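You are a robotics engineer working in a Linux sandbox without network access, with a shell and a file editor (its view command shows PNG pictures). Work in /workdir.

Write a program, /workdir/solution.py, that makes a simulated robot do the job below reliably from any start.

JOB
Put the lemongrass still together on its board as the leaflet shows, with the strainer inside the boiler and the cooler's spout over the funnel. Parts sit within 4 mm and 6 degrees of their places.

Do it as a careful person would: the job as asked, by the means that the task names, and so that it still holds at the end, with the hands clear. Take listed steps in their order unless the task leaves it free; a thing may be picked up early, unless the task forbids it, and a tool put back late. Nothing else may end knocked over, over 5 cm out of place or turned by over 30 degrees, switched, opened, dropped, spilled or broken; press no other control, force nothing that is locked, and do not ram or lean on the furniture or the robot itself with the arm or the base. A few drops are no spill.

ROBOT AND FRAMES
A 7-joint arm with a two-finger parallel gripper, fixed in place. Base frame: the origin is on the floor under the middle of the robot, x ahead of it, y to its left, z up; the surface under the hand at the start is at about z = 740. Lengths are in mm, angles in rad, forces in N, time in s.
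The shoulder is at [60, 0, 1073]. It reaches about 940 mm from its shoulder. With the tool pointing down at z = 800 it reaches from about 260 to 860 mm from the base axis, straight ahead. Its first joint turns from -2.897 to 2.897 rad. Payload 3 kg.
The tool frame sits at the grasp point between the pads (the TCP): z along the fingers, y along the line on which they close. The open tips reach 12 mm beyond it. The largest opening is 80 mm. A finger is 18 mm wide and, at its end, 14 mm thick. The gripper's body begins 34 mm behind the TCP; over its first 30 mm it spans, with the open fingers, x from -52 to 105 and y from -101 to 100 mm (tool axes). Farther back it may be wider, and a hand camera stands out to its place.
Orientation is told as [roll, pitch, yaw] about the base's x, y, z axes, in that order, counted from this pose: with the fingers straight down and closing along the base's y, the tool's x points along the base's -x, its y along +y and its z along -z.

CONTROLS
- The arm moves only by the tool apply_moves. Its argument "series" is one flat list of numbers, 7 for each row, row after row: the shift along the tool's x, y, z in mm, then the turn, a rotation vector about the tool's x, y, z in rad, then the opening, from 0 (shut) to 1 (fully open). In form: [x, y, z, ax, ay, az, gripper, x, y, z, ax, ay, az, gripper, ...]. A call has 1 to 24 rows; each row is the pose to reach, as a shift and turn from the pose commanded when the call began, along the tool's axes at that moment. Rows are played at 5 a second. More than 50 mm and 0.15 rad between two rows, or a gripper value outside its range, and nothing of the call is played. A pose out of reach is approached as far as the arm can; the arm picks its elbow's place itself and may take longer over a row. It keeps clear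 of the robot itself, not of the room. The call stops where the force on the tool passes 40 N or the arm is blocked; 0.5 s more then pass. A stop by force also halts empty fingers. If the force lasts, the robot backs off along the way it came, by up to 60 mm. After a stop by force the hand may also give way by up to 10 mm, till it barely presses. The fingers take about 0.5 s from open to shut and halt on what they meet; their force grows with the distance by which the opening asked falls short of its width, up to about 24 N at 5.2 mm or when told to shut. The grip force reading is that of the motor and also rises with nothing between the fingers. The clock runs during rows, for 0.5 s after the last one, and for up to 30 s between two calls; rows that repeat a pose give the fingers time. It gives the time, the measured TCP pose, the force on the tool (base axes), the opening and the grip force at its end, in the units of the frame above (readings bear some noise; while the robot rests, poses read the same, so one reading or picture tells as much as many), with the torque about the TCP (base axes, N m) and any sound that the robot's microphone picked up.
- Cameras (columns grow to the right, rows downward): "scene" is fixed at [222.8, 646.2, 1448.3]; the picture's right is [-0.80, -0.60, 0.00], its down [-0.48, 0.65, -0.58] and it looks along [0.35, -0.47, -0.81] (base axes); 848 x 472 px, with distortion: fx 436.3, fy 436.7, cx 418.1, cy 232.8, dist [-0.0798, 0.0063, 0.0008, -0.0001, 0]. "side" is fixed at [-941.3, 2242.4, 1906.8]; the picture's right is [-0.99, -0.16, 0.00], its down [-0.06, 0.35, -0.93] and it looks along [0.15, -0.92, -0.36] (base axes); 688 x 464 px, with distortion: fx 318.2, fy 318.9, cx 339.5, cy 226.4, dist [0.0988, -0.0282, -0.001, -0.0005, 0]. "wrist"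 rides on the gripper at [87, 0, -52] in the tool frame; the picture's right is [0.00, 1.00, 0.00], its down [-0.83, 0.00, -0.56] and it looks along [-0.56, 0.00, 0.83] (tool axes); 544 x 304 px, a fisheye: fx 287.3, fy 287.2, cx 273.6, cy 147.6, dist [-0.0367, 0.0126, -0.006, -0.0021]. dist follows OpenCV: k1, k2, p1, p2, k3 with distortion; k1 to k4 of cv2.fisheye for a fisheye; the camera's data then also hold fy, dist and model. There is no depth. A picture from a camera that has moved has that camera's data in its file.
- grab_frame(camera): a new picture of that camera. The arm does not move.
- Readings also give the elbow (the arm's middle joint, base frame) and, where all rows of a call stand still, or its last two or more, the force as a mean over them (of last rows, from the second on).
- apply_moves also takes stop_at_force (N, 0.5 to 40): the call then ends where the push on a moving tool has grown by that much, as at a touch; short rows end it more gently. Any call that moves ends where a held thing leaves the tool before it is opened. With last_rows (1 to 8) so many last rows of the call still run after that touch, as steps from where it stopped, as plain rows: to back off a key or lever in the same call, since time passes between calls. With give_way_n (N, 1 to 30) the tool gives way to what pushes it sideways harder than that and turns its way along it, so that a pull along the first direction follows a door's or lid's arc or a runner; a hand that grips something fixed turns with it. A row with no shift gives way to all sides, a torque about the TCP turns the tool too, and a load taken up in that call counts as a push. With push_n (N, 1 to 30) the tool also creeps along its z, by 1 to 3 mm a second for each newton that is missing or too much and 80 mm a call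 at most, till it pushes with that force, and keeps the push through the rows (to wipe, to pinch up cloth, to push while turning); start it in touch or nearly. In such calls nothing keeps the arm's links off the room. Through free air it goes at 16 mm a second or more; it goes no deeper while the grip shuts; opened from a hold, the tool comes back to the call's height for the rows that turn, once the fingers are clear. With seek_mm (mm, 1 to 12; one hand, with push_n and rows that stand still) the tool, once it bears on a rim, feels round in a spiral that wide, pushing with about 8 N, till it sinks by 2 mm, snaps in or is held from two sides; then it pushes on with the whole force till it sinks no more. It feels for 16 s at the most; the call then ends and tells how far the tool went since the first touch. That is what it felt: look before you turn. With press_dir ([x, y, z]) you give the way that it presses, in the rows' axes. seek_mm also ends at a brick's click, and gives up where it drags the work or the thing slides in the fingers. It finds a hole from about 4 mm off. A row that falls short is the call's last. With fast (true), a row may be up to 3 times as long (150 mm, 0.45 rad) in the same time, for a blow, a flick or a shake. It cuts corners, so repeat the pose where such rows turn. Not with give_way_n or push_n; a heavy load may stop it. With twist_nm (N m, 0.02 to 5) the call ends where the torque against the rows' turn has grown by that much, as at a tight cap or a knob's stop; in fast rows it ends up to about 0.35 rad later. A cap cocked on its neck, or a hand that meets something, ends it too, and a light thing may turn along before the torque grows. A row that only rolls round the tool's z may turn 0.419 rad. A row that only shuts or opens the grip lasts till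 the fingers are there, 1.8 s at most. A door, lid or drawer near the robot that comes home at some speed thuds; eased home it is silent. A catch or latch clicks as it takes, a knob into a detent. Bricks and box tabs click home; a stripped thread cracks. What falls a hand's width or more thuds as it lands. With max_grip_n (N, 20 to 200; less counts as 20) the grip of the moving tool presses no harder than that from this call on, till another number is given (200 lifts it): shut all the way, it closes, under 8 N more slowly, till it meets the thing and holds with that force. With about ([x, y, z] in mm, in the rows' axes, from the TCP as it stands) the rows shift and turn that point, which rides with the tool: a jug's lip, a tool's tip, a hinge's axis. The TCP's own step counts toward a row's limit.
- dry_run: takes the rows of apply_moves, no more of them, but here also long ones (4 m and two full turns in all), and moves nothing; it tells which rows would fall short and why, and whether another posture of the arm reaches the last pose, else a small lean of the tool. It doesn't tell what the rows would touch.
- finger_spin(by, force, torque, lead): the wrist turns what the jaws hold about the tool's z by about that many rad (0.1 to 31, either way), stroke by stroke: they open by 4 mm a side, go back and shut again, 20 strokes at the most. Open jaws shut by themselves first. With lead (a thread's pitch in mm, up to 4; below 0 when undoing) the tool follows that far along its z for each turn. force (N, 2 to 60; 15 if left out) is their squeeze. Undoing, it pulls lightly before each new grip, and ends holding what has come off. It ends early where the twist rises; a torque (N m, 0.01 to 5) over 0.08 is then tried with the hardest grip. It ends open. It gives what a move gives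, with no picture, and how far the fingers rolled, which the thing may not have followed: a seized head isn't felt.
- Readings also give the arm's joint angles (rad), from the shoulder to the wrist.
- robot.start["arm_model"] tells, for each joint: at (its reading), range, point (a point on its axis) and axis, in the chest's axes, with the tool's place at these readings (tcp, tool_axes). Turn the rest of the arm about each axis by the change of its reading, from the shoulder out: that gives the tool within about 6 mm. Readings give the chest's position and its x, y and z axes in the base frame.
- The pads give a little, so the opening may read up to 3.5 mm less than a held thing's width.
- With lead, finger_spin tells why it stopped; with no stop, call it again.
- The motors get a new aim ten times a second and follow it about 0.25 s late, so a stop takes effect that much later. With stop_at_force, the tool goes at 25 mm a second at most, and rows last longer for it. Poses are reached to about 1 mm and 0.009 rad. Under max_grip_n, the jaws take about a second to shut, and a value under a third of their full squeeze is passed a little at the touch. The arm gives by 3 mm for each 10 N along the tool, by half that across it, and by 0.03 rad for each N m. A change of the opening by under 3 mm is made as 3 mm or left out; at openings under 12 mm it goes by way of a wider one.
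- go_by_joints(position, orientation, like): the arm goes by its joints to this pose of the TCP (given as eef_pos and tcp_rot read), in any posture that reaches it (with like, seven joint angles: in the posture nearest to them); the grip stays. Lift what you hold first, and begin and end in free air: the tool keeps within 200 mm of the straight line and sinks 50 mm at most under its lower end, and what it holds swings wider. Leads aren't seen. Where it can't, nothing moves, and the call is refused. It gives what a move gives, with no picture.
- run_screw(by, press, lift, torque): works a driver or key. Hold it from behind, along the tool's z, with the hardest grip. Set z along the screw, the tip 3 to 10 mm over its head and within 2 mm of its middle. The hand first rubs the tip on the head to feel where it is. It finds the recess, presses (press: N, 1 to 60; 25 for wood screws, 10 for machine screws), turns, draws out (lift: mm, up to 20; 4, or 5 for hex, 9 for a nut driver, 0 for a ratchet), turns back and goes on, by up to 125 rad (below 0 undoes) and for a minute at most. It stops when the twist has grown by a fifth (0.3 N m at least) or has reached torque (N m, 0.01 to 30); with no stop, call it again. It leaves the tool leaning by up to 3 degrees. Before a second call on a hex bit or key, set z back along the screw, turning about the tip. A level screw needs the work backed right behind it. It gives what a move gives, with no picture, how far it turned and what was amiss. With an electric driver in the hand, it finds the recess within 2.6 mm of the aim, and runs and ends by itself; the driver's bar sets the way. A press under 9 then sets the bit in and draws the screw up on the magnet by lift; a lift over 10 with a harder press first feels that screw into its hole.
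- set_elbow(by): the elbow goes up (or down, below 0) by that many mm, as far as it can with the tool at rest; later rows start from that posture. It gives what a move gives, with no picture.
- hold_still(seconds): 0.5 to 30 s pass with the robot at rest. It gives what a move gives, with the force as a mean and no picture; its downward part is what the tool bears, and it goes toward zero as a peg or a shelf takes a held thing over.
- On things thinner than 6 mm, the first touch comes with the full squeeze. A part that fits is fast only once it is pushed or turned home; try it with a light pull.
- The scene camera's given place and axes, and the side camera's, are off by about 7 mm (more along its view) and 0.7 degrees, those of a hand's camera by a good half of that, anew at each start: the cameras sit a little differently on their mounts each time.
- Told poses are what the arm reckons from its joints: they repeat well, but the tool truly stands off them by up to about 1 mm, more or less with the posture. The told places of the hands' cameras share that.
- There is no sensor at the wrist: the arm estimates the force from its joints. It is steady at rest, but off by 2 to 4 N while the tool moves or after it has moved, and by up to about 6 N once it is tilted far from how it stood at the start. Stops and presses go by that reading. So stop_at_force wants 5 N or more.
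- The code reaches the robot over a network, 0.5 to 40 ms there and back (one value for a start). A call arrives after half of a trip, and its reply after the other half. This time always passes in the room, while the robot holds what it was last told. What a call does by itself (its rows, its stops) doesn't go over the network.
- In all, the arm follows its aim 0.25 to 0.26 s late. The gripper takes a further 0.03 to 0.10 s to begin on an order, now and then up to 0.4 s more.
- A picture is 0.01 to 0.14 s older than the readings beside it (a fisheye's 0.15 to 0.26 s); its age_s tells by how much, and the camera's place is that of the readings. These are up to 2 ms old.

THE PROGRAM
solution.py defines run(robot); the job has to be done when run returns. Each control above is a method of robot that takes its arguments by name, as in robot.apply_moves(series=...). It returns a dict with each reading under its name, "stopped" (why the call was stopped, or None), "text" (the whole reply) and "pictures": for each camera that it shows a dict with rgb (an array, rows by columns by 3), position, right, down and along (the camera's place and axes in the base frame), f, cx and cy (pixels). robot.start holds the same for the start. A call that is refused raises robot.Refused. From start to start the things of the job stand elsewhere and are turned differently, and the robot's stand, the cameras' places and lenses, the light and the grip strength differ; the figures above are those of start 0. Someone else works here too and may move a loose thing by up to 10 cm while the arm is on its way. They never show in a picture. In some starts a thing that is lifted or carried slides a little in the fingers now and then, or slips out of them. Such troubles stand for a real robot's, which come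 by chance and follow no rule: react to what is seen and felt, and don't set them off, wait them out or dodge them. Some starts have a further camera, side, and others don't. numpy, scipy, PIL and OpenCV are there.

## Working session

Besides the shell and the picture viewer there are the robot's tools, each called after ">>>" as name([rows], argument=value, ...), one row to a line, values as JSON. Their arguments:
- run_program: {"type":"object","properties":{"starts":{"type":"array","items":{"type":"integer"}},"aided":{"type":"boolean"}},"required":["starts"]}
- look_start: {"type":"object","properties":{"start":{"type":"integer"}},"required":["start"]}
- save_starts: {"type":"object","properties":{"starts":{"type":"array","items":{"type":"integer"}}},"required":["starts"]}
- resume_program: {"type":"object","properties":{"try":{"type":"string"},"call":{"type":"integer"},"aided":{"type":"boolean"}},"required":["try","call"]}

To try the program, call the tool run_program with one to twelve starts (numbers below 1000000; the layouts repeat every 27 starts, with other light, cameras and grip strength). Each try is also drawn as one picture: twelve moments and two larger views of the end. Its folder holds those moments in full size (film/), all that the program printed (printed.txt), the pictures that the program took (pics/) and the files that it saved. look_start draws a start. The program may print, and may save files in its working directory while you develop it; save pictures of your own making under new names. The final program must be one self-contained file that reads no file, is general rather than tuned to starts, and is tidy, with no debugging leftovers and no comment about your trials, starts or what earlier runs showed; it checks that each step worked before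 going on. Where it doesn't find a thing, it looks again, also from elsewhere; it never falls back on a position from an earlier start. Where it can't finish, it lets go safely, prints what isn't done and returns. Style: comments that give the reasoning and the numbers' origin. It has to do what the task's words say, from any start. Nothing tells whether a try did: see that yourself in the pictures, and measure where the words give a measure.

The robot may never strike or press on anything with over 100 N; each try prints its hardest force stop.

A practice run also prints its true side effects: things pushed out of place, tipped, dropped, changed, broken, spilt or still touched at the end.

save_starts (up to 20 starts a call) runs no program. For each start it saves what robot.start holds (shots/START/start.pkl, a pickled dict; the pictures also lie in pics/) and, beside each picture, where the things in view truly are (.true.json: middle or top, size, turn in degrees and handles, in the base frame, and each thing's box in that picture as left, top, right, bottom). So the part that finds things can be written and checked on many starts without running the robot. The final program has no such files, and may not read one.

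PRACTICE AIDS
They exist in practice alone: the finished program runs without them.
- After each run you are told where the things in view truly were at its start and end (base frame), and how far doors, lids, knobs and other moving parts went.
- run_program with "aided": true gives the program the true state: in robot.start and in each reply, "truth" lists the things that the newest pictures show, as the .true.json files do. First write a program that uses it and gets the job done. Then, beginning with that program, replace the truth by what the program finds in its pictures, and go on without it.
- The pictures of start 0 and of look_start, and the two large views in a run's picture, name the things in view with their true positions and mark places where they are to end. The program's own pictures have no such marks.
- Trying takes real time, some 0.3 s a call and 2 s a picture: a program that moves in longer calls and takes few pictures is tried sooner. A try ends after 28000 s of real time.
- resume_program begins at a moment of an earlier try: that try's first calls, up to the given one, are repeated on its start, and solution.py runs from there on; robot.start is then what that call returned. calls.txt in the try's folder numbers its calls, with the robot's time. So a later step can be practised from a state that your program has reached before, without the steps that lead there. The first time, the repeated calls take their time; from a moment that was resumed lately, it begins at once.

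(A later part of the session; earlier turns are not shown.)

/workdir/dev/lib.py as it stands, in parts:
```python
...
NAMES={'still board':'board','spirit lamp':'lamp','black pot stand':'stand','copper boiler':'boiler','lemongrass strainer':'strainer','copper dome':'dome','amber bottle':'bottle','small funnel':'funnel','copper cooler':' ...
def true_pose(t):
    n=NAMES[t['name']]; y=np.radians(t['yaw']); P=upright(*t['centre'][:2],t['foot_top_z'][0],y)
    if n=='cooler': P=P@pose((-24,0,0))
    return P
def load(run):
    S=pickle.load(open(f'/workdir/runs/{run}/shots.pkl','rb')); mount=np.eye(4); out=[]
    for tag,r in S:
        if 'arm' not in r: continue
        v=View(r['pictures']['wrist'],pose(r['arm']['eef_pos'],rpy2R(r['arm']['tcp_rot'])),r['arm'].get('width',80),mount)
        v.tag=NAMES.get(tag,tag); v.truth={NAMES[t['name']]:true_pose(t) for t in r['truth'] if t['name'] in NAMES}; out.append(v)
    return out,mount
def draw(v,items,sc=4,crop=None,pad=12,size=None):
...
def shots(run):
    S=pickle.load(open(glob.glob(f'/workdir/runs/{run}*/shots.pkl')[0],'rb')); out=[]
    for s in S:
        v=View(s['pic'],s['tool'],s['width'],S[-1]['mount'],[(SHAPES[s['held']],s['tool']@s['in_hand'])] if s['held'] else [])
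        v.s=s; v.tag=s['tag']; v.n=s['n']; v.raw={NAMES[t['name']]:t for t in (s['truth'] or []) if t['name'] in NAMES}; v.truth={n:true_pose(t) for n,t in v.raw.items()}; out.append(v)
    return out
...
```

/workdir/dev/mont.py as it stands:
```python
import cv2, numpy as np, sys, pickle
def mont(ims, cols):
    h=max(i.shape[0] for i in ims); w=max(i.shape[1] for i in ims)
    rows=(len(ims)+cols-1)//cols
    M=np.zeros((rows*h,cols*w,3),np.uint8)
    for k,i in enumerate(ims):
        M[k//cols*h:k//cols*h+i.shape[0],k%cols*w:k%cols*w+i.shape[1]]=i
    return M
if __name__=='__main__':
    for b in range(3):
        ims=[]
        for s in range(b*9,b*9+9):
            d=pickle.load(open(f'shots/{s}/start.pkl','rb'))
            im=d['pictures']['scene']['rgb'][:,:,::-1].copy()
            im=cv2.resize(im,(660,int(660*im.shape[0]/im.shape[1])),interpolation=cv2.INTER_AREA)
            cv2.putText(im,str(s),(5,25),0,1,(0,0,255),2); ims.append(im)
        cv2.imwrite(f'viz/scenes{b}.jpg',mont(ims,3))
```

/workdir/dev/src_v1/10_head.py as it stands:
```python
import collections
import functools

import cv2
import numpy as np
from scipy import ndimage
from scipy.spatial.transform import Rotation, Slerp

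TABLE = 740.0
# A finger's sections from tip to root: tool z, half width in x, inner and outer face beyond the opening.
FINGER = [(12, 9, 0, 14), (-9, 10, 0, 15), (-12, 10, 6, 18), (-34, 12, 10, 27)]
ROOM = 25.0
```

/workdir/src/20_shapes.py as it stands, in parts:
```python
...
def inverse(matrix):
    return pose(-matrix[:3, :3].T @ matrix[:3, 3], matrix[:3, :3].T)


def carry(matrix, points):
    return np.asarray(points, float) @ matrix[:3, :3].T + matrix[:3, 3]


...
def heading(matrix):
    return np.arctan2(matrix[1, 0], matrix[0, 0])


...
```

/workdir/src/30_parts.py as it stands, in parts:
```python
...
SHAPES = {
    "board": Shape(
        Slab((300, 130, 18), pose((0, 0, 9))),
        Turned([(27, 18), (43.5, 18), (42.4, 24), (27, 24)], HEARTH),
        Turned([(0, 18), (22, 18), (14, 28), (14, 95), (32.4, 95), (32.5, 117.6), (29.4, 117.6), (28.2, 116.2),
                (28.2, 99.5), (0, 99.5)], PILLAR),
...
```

View /workdir/viz/a.jpg

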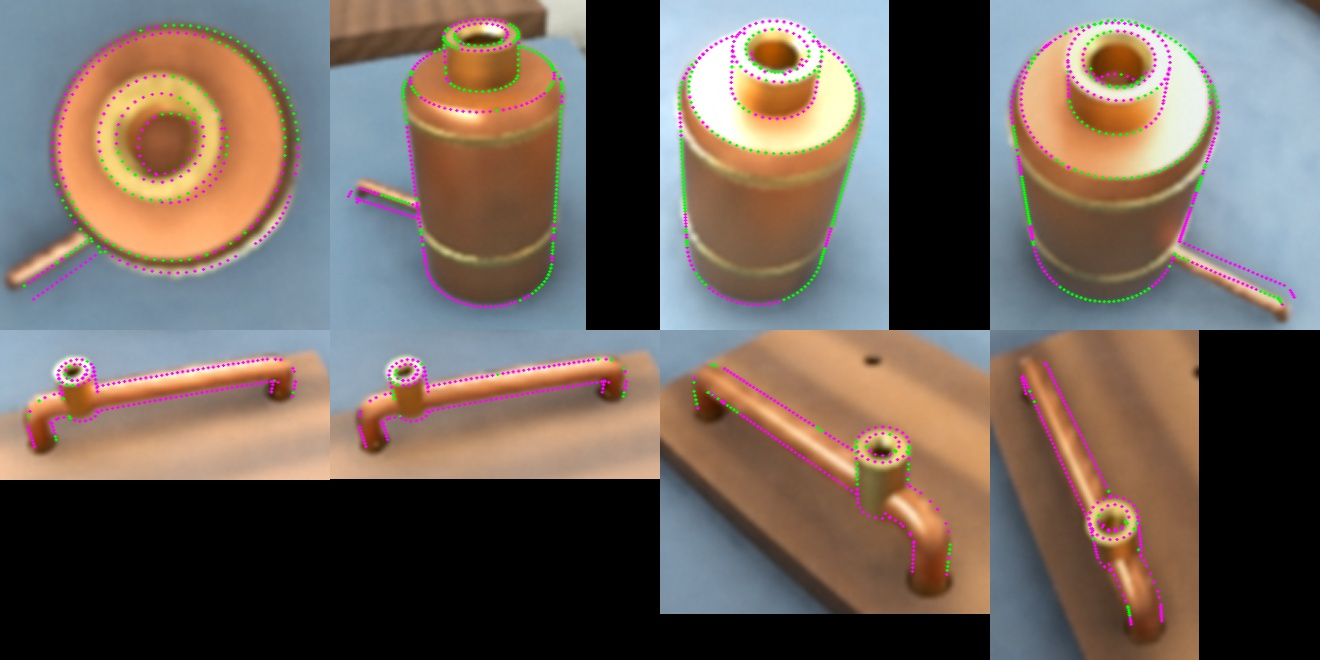

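View /workdir/viz/b.jpg

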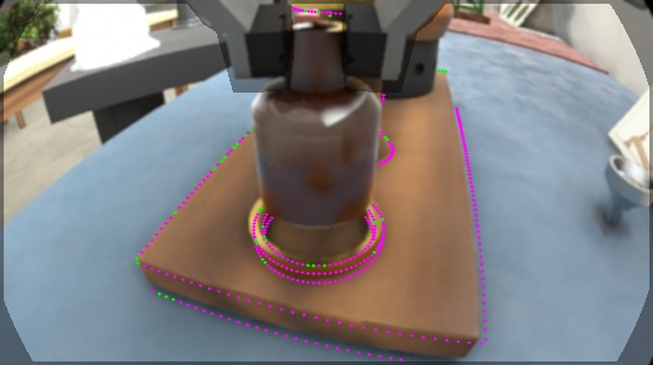

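```bash
cd /workdir
cd dev; cat > t_x.py <<'E'
from lib import *
import json
seen=set(); out=[]
for f in sorted(glob.glob('/workdir/runs/0[0-9][0-9]_start*/shots.pkl')):
    st=int(f.split('start')[1].split('/')[0])%27
    if st in seen or int(f.split('/')[3][:3])<13: continue
    S=pickle.load(open(f,'rb')); T={}
    for s in S[:15]:
        for t in s['truth'] or []:
            if t['name'] in NAMES and (NAMES[t['name']] not in T) and t['centre'][2]<900 and t['centre'][0]>-50: T[NAMES[t['name']]]=(true_pose(t),t)
    if 'block' not in T: continue
    seen.add(st); B=T['block'][0]; line=''
    for n in 'pipe','funnel','thermometer':
        if n in T and T[n][0][2,3]>742:
            r=inverse(B)@T[n][0]; line+=' %s %s yaw %.0f'%(n,r[:3,3].round(0),np.degrees(heading(r)))
    print(st,T['block'][1]['size'],line)
E
python3 t_x.py
```

```text
0 [190.0, 130.0, 17.0]  pipe [ 1. 40.  4.] yaw 0
21 [190.0, 130.0, 17.0] 
1 [190.0, 130.0, 17.0]  pipe [ 1. 40.  4.] yaw -0
2 [190.0, 130.0, 17.0] 
4 [190.0, 130.0, 17.0] 
5 [190.0, 130.0, 17.0] 
6 [190.0, 130.0, 17.0] 
8 [190.0, 130.0, 17.0] 
10 [190.0, 130.0, 17.0] 
12 [190.0, 130.0, 17.0] 
19 [190.0, 130.0, 17.0] 
23 [190.0, 130.0, 17.0] 
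24 [190.0, 130.0, 17.0] 
11 [190.0, 130.0, 17.0] 
13 [190.0, 130.0, 17.0] 
14 [190.0, 130.0, 17.0] 
3 [190.0, 130.0, 17.0] 
7 [190.0, 130.0, 17.0] 
9 [190.0, 130.0, 17.0]  thermometer [ 40. -35.   4.] yaw 0
15 [190.0, 130.0, 17.0]  pipe [ 0. 40.  4.] yaw -0
16 [190.0, 130.0, 17.0] 
17 [190.0, 130.0, 17.0] 
18 [190.0, 130.0, 17.0] 
20 [190.0, 130.0, 17.0] 
22 [190.0, 130.0, 17.0]  funnel [-40. -35.   4.] yaw -0
25 [190.0, 130.0, 17.0]  pipe [ 1. 39.  4.] yaw 0
26 [190.0, 130.0, 17.0]  pipe [ 0. 40.  4.] yaw -0
```

```bash
cd /workdir/dev; cat > t_x2.py <<'E'
from lib import *
V=shots('025_start25')
W=[v for v in V if v.n in (557,558,560,562,636,637,639,641)][:3]
p=[v for v in V if v.n>558][0].s['at']['pipe']
ims=[draw(v,[(SHAPES['pipe'],p,[]),(SHAPES['leaflet'],v.s['at']['leaflet'],[])],sc=0.8,crop=[0,0,544,304]) for v in W]
cv2.imwrite('/workdir/viz/a.jpg',mont(ims,3)); print(carry(inverse(W[0].s['at']['leaflet']),p[:3,3]))
E
python3 t_x2.py
```

```text
[-138.79389747   49.14001785   26.6005123 ]
```

View /workdir/viz/a.jpg

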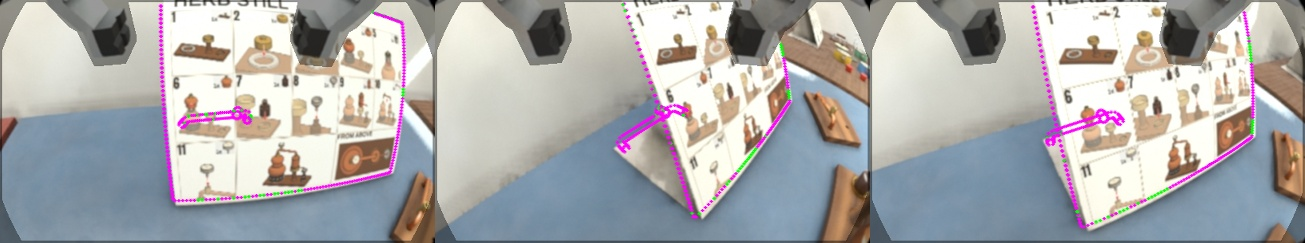

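```bash
cd /workdir; ls; ls src dev; wc -l src/*.py; cat src/10_head.py src/20_shapes.py src/30_parts.py
```

```text
dev
pics
runs
shots
solution.py
src
start0
viz
dev:
base.py
build.sh
cache_surveys.py
calib_sift.py
cam.py
colours.py
crops.py
e1.py
ed.py
explore1.py
explore2.py
layouts.pkl
layouts.py
lib.py
measure.py
mont.py
mosaic.py
side.py
slides.py
slips.py
src_v1
stats.py
sum.sh
surveys.pkl
t_aided.py
t_arm.py
t_az.py
t_c.py
t_e.py
t_h12.py
t_hand.py
t_leaf.py
t_like.py
t_model.py
t_moves.py
t_mv.py
t_notice.py
t_plan.py
t_prop.py
t_run.py
t_table.py
t_ver.py
t_x.py
t_x2.py
why.py

src:
10_head.py
20_shapes.py
30_parts.py
40_vision.py
45_find.py
50_arm.py
60_plan.py
70_scene.py
80_job.py
   19 src/10_head.py
  221 src/20_shapes.py
   93 src/30_parts.py
  213 src/40_vision.py
  197 src/45_find.py
  196 src/50_arm.py
  159 src/60_plan.py
  281 src/70_scene.py
  317 src/80_job.py
 1696 total
"""Put the lemongrass still together on its board.

The wrist camera finds every thing by fitting its known shape to the edges in a few pictures.
Each part is taken, carried low over the table, lined up with its seat in one picture that
shows both, and lowered until it bears.  Whatever has moved or fallen is sought and taken anew.
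"""

import collections
import functools
import itertools

import cv2
import numpy as np
from scipy import ndimage
from scipy.spatial.transform import Rotation, Slerp

TABLE = 740.0  # height of the table's top
# A finger's sections from tip to root: tool z, half width in x, inner and outer face beyond the opening.
FINGER = [(12, 9, 0, 14), (-9, 10, 0, 15), (-12, 10, 6, 18), (-34, 12, 10, 27)]

# ----------------------------------------------------------------------------
# Geometry.  A pose is a 4 x 4 matrix; lengths are in mm.
# ----------------------------------------------------------------------------

UP = np.array([0.0, 0.0, 1.0])


def unit(v):
    return v / (np.linalg.norm(v, axis=-1, keepdims=True) + 1e-12)


def dot(first, second):
    return (first * second).sum(-1)


def turn(vector):
    return Rotation.from_rotvec(vector).as_matrix()


def about(axis, angle):
    """The turn (or a stack of turns) about the x, y or z axis."""
    return turn(np.multiply.outer(angle, np.eye(3)[axis]))


def pose(position=(0, 0, 0), axes=np.eye(3)):
    matrix = np.zeros(np.broadcast_shapes(np.shape(position)[:-1], np.shape(axes)[:-2]) + (4, 4))
    matrix[..., :3, :3], matrix[..., :3, 3], matrix[..., 3, 3] = axes, position, 1.0
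    return matrix


def upright(x, y, z, yaw=0.0):
    return pose((x, y, z), about(2, yaw))


def inverse(matrix):
    return pose(-matrix[:3, :3].T @ matrix[:3, 3], matrix[:3, :3].T)


def carry(matrix, points):
    return np.asarray(points, float) @ matrix[:3, :3].T + matrix[:3, 3]


def shifted(matrix, shift):
    return pose(matrix[..., :3, 3] + shift, matrix[..., :3, :3])


def apart(first, second):
    """Distance and angle between poses."""
    trace = (first[..., :3, :3] * second[..., :3, :3]).sum((-2, -1))
    return np.linalg.norm(first[..., :3, 3] - second[..., :3, 3], axis=-1), np.arccos(np.clip((trace - 1) / 2, -1, 1))


def heading(matrix):
    return np.arctan2(matrix[1, 0], matrix[0, 0])


def lean(matrix):
    return np.arccos(np.clip(matrix[..., 2, 2], -1, 1))


def wrap(angle):
    return (angle + np.pi) % (2 * np.pi) - np.pi


def to_segments(points, starts, ends):
    """Distance from each point to the nearest of some line segments."""
    along = ends - starts
    offset = points[..., None, :] - starts
    share = np.clip((offset * along).sum(-1) / (along * along).sum(-1), 0, 1)
    return np.linalg.norm(offset - share[..., None] * along, axis=-1).min(-1)


# Each solid tells how far points are from it (negative inside) and which
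# edges, as points with their directions, an eye at some place could see.

class Turned:
    """A solid of revolution; its outline (radius, height) runs up the outside."""

    CELL, BORDER = 0.5, 12.0
    CREASE = np.radians(42)  # gentler bends are shaded smoothly and show no line

    def __init__(self, outline, at=0.0):
        self.outline = np.array(outline, float)
        self.at = np.array([at, 0.0, 0.0])
        self.step = np.roll(self.outline, -1, 0) - self.outline
        self.normal = unit(self.step[:, ::-1] * [1, -1])
        before = np.roll(self.step, 1, 0)
        self.bend = wrap(np.arctan2(*self.step.T[::-1]) - np.arctan2(*before.T[::-1]))
        self.low = np.array([0.0, self.outline[:, 1].min() - self.BORDER])
        self.high = self.outline.max(0) + self.BORDER
        grid = np.stack(np.meshgrid(*(np.arange(a, b + 1, self.CELL) for a, b in zip(self.low, self.high)),
                                    indexing="ij"), -1)
        walls = (self.outline[:, 0] > 0) | (self.step[:, 0] != 0)
        starts, ends = self.outline[walls], (self.outline + self.step)[walls]
        r, z = grid[..., :1], grid[..., 1:] + 1e-6
        crossing = starts[:, 0] + (z - starts[:, 1]) * (ends - starts)[:, 0] / ((ends - starts)[:, 1] + 1e-9)
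        inside = (((starts[:, 1] > z) != (ends[:, 1] > z)) & (r < crossing)).sum(-1) % 2
        self.table = to_segments(grid, starts, ends) * (1 - 2 * inside)

    def distance(self, points):
        local = points - self.at
        flat = np.stack([np.hypot(local[..., 0], local[..., 1]), local[..., 2]], -1)
        near = np.clip(flat, self.low, self.high)
        cell = np.rint((near - self.low) / self.CELL).astype(int)
        return np.hypot(*np.moveaxis(flat - near, -1, 0)) + self.table[cell[..., 0], cell[..., 1]]

    def edges(self, eye, spacing):
        x, y, height = eye - self.at
        away, bearing = np.hypot(x, y) + 1e-6, np.arctan2(y, x)
        points, directions = [], []
        for k, (r, z) in enumerate(self.outline):
            if r > 0:  # the circle through this corner: a crease, or part of the silhouette
                angle = bearing + np.linspace(0, 2 * np.pi, max(10, int(2 * np.pi * r / spacing)), endpoint=False)
                sight = np.stack([away * np.cos(angle - bearing) - r, np.full(len(angle), height - z)], -1)
                faces = sight @ self.normal[[k - 1, k]].T > 0
                shown = faces.any(1) if abs(self.bend[k]) > self.CREASE else faces[:, 0] != faces[:, 1]
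                angle = angle[shown if self.bend[k] > 0 else shown & faces.all(1)]
                points.append(np.stack([r * np.cos(angle), r * np.sin(angle), np.full(len(angle), z)], -1))
                directions.append(np.stack([-np.sin(angle), np.cos(angle), 0 * angle], -1))
            out, up = self.normal[k]
            grazing = (out * r + up * (z - height)) / (out * away) if out > 0.05 else 2
            if abs(grazing) < 1:  # the two lines along which the eye grazes this wall
                count = max(1, int(np.linalg.norm(self.step[k]) / spacing))
                line = self.outline[k] + (np.arange(count)[:, None] + 0.5) / count * self.step[k]
                for angle in bearing + np.arccos(grazing) * np.array([-1, 1]):
                    axes = np.array([[np.cos(angle), np.sin(angle), 0], UP])
                    points.append(line @ axes)
                    directions.append(np.tile(unit(self.step[k]) @ axes, (count, 1)))
        return np.vstack(points) + self.at, np.vstack(directions)


class Tube:
    """A round bar along a line of points (x, z) in the part's middle plane."""

    def __init__(self, line, radius):
        self.line, self.radius = np.insert(np.array(line, float), 1, 0.0, axis=1), radius

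    def distance(self, points):
        return to_segments(points, self.line[:-1], self.line[1:]) - self.radius

    def edges(self, eye, spacing):
        middles, directions = along_lines(self.line[:-1], self.line[1:], spacing)
        side = self.radius * unit(np.cross(directions, middles - eye))
        angle = np.linspace(0, 2 * np.pi, max(8, int(2 * np.pi * self.radius / spacing)), endpoint=False)
        rim = np.column_stack([np.cos(angle), np.sin(angle), 0 * angle])
        ends = [end + self.radius * rim for end in self.line[[0, -1]] if end[2] == 0]  # those that it stands on
        return (np.vstack([middles + side, middles - side, *ends]),
                np.vstack([directions, directions] + [np.cross(UP, rim)] * len(ends)))


class Slab:
    """A box of the given size about a pose."""

    def __init__(self, size, place):
        self.half, self.place = np.array(size) / 2, place

    def distance(self, points):
        beyond = np.abs(carry(inverse(self.place), points)) - self.half
        return np.linalg.norm(np.maximum(beyond, 0), axis=-1) + np.minimum(beyond.max(-1), 0)

    def edges(self, eye, spacing):
        top = self.half * [[-1, -1, 1], [1, -1, 1], [1, 1, 1], [-1, 1, 1]]
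        corners = carry(self.place, np.vstack([top, top * [1, 1, -1]]))
        return along_lines(corners, corners[[1, 2, 3, 0, 5, 6, 7, 4]], 2 * spacing)


def along_lines(starts, ends, spacing):
    points, directions = [], []
    for start, end in zip(starts, ends):
        count = max(1, int(np.linalg.norm(end - start) / spacing))
        points.append(start + (np.arange(count)[:, None] + 0.5) / count * (end - start))
        directions.append(np.tile(unit(end - start), (count, 1)))
    return np.vstack(points), np.vstack(directions)


class Shape:
    """Solids in a thing's own frame, whose origin is at its foot."""

    error = 0.5  # mm by which an outline may be off

    def __init__(self, *solids):
        self.solids = solids
        eyes = 500 * np.array([[1, 0, 0], [-1, 0, 0], [0, 1, 0], [0, -1, 0], [0.1, 0, 1], [0.1, 0, -1]])
        self.skin = np.vstack([solid.edges(eye, 8.0)[0] for solid in solids for eye in eyes])
        self.middle = (self.skin.min(0) + self.skin.max(0)) / 2
        self.radius = np.linalg.norm(self.skin - self.middle, axis=1).max()

    def distance(self, points):
        return np.min([solid.distance(points) for solid in self.solids], axis=0)

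    def hides(self, points, eye, slack=0.5):
        """Which of the points this shape hides from the eye (all in its own frame)."""
        way = unit(eye - points)
        nearest = ((self.middle - points) * way).sum(1)
        passes = np.linalg.norm(points + nearest[:, None] * way - self.middle, axis=1) < self.radius
        gone = np.maximum(1.5, nearest - self.radius)
        end = np.minimum(nearest + self.radius, np.linalg.norm(eye - points, axis=1))
        hidden = np.zeros(len(points), bool)
        active = np.flatnonzero(passes & (gone < end))
        while len(active):  # each ray strides on by the room that it has
            room = self.distance(points[active] + gone[active, None] * way[active])
            hidden[active] = room < -slack
            gone[active] += np.maximum(room, 1.5)
            active = active[~hidden[active] & (gone[active] < end[active])]
        return hidden

    def edges(self, eye, spacing):
        points, directions = (np.vstack(part) for part in zip(*(s.edges(eye, spacing) for s in self.solids)))
        shown = ~self.hides(points, eye)
        return points[shown], directions[shown]


class Beyond:
    """All that lies behind a pose's x-y plane: the table under its top, or a wall."""

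    middle, radius = np.zeros(3), np.inf

    @staticmethod
    def distance(points):
        return points[..., 2]

# ----------------------------------------------------------------------------
# The kit.  Outlines are (radius, height), measured on the parts from pictures.
# ----------------------------------------------------------------------------

HEARTH, PILLAR, COASTER = -85.0, 40.0, 112.0  # along the board: steel ring, cooler's cup, brass ring
LEG, SOCKET = 62.5, -40.7                     # along the pipe: its legs, the thermometer's socket
HOLE_FLOOR = 4.0                              # the drilled block's holes end this far above the table

SHAPES = {
    "board": Shape(
        Slab((300, 130, 18), pose((0, 0, 9))),
        Turned([(27, 18), (43.5, 18), (42.4, 24), (27, 24)], HEARTH),
        Turned([(0, 18), (22, 18), (14, 28), (14, 95), (32.4, 95), (32.5, 117.6), (29.4, 117.6), (28.2, 116.2),
                (28.2, 99.5), (0, 99.5)], PILLAR),
        Turned([(21.5, 18), (25, 18), (25, 23), (21.5, 23)], COASTER)),
    "lamp": Shape(Turned([(0, 0), (24.7, 0), (24.8, 20.3), (19, 23.6), (9, 23.6), (9, 28.5), (3, 28.5), (3, 35), (0, 35)])),
    "stand": Shape(Turned([(45, 0), (48, 0), (48, 48), (45, 48)])),
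    "boiler": Shape(Turned([(0, 0), (40.8, 0), (52.3, 11.5), (56, 27.8), (51.3, 43.3), (45, 50), (30, 57.6), (34, 57.6),
                            (34, 61.6), (27.6, 61.6), (27.5, 80), (24.5, 80), (24.5, 3), (0, 3)])),
    "strainer": Shape(Turned([(0, 0), (20, 0), (22.5, 3), (22.5, 39.5), (27, 39.5), (27, 42), (6, 42), (6, 62),
                              (0, 62)])),
    "dome": Shape(Turned([(0, 0), (33, 0), (32.6, 19), (38.5, 26.8), (41.2, 38), (37.4, 48.5), (26.4, 56.5), (12, 62.8),
                          (12, 82), (8.5, 82), (6.7, 80), (6.7, 66), (0, 66)])),
    "bottle": Shape(Turned([(0, 0), (19.5, 0), (19.5, 32.7), (17, 37.6), (14, 39.7), (9.3, 40.7), (9.5, 58), (6.4, 58),
                            (5.5, 56.5), (5.5, 30), (0, 30)])),
    "funnel": Shape(Turned([(0, 0), (3.6, 0), (3.6, 13), (20, 28), (20, 37), (16.8, 37), (16.8, 28), (6.5, 18),
                            (0, 18)])),
    "cooler": Shape(Turned([(0, 0), (26.8, 0), (26.8, 84), (24, 88.5), (12, 88.5), (12, 103), (8.5, 103), (6.8, 101),
                            (6.8, 88), (0, 88)]),
                    Tube([(26, 13), (68, 11), (72, 5)], 2.5)),
    "pipe": Shape(Tube([(-LEG, 0), (-LEG, 31), (-60, 36.5), (-54, 39), (54, 33), (60, 30.5), (LEG, 25), (LEG, 0)], 5.7),
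                  Turned([(0, 33.5), (8, 33.5), (8, 58), (5, 58), (3.8, 56.5), (3.8, 44), (0, 44)], SOCKET)),
    "thermometer": Shape(Turned([(0, 0), (2.6, 0), (2.6, 20), (18, 20), (18, 32), (0, 32)])),
    "block": Shape(Slab((190, 130, 17), pose((0, 0, 8.5)))),
    "leaflet": Shape(Slab((420, 297, 2), pose((0, -29, 133), turn([np.radians(63), 0, 0])))),
}


# Where the fingers may take a part: a short round band's frame, its width, what it costs extra,
# and whether the part is then held exactly enough to be put in.
Hold = collections.namedtuple("Hold", "frame width worse exact")


def hold(height, width, worse=0.0, x=0.0, y=0.0, tilt=0.0, exact=True):
    return Hold(pose((x, y, height), about(1, tilt)), width, worse, exact)


# on: what the part rests on.  seat: where its foot is in that thing's frame.
# rim: how far above its seat it stands if it lands on the seat's edge.
# rise: how far above its seat it is clear of all that it enters, with some 12 mm to spare.
# round: whether any turn about its axis is as good.
Part = collections.namedtuple("Part", "on seat rim rise round holds")
PARTS = {  # in the leaflet's order
    "lamp": Part("board", (HEARTH, 0, 18), 6, 20, True, [hold(15, 49.5)]),
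    "stand": Part("board", (HEARTH, 0, 18), 6, 48, True, [hold(40, 3, y=46.5), hold(40, 3, y=-46.5)]),
    "boiler": Part("stand", (0, 0, 41), 7, 22, True, [hold(72, 55)]),
    "strainer": Part("boiler", (0, 0, 40), 40, 53, True, [hold(53, 12), hold(25, 45, 2)]),
    "dome": Part("boiler", (0, 0, 62), 18, 53, True, [hold(73.5, 24), hold(10, 65.5, 2)]),
    "bottle": Part("board", (COASTER, 0, 18), 5, 20, True, [hold(52, 19), hold(26, 39, 2)]),
    "funnel": Part("bottle", (0, 0, 43), 15, 28, True, [hold(33, 40), hold(6, 7.2, 2)]),
    "cooler": Part("board", (PILLAR, 0, 100), 18, 30, False, [hold(74, 53.6), hold(96.5, 24, 2), hold(50, 53.6, 2)]),
    # The pads line the pipe's tube up; held by its socket, each degree would put the far leg 1.8 mm off.
    "pipe": Part("dome", (LEG, 0, 68), 14, 27, False,
                 [hold(36, 11.4, tilt=np.pi / 2), hold(52, 16, 2, x=SOCKET, exact=False)]),
    "thermometer": Part("pipe", (SOCKET, 0, 46), 12, 25, True, [hold(26, 36), hold(9, 5.2, 2)]),
}
# The part that has to come off before this one can go in or out.
UNDER = {"lamp": "stand", "stand": "boiler", "boiler": "strainer", "strainer": "dome", "dome": "pipe",
         "bottle": "funnel", "funnel": "cooler", "cooler": "pipe", "pipe": "thermometer"}


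def is_round(name):
    return name in PARTS and PARTS[name].round


def supports(name):
    return ("dome", "cooler") if name == "pipe" else (PARTS[name].on,)


def seat_of(name, at):
    """Where a part belongs, given where the things under it are."""
    part = PARTS[name]
    if name == "pipe":  # its legs share out whatever the two necks are off
        dome, cooler = carry(at["dome"], (0, 0, part.seat[2])), carry(at["cooler"], (0, 0, 89))
        return upright(*(dome + cooler) / 2, np.arctan2(*(cooler - dome)[1::-1]))
    return upright(*carry(at[part.on], part.seat), heading(at["board"]))


def misfit(name, place, goal):
    """Distance and angle between two poses of a part, leaving aside a round part's spin."""
    distance, angle = apart(place, goal)
    return distance, lean(inverse(goal) @ place) if is_round(name) else angle
```

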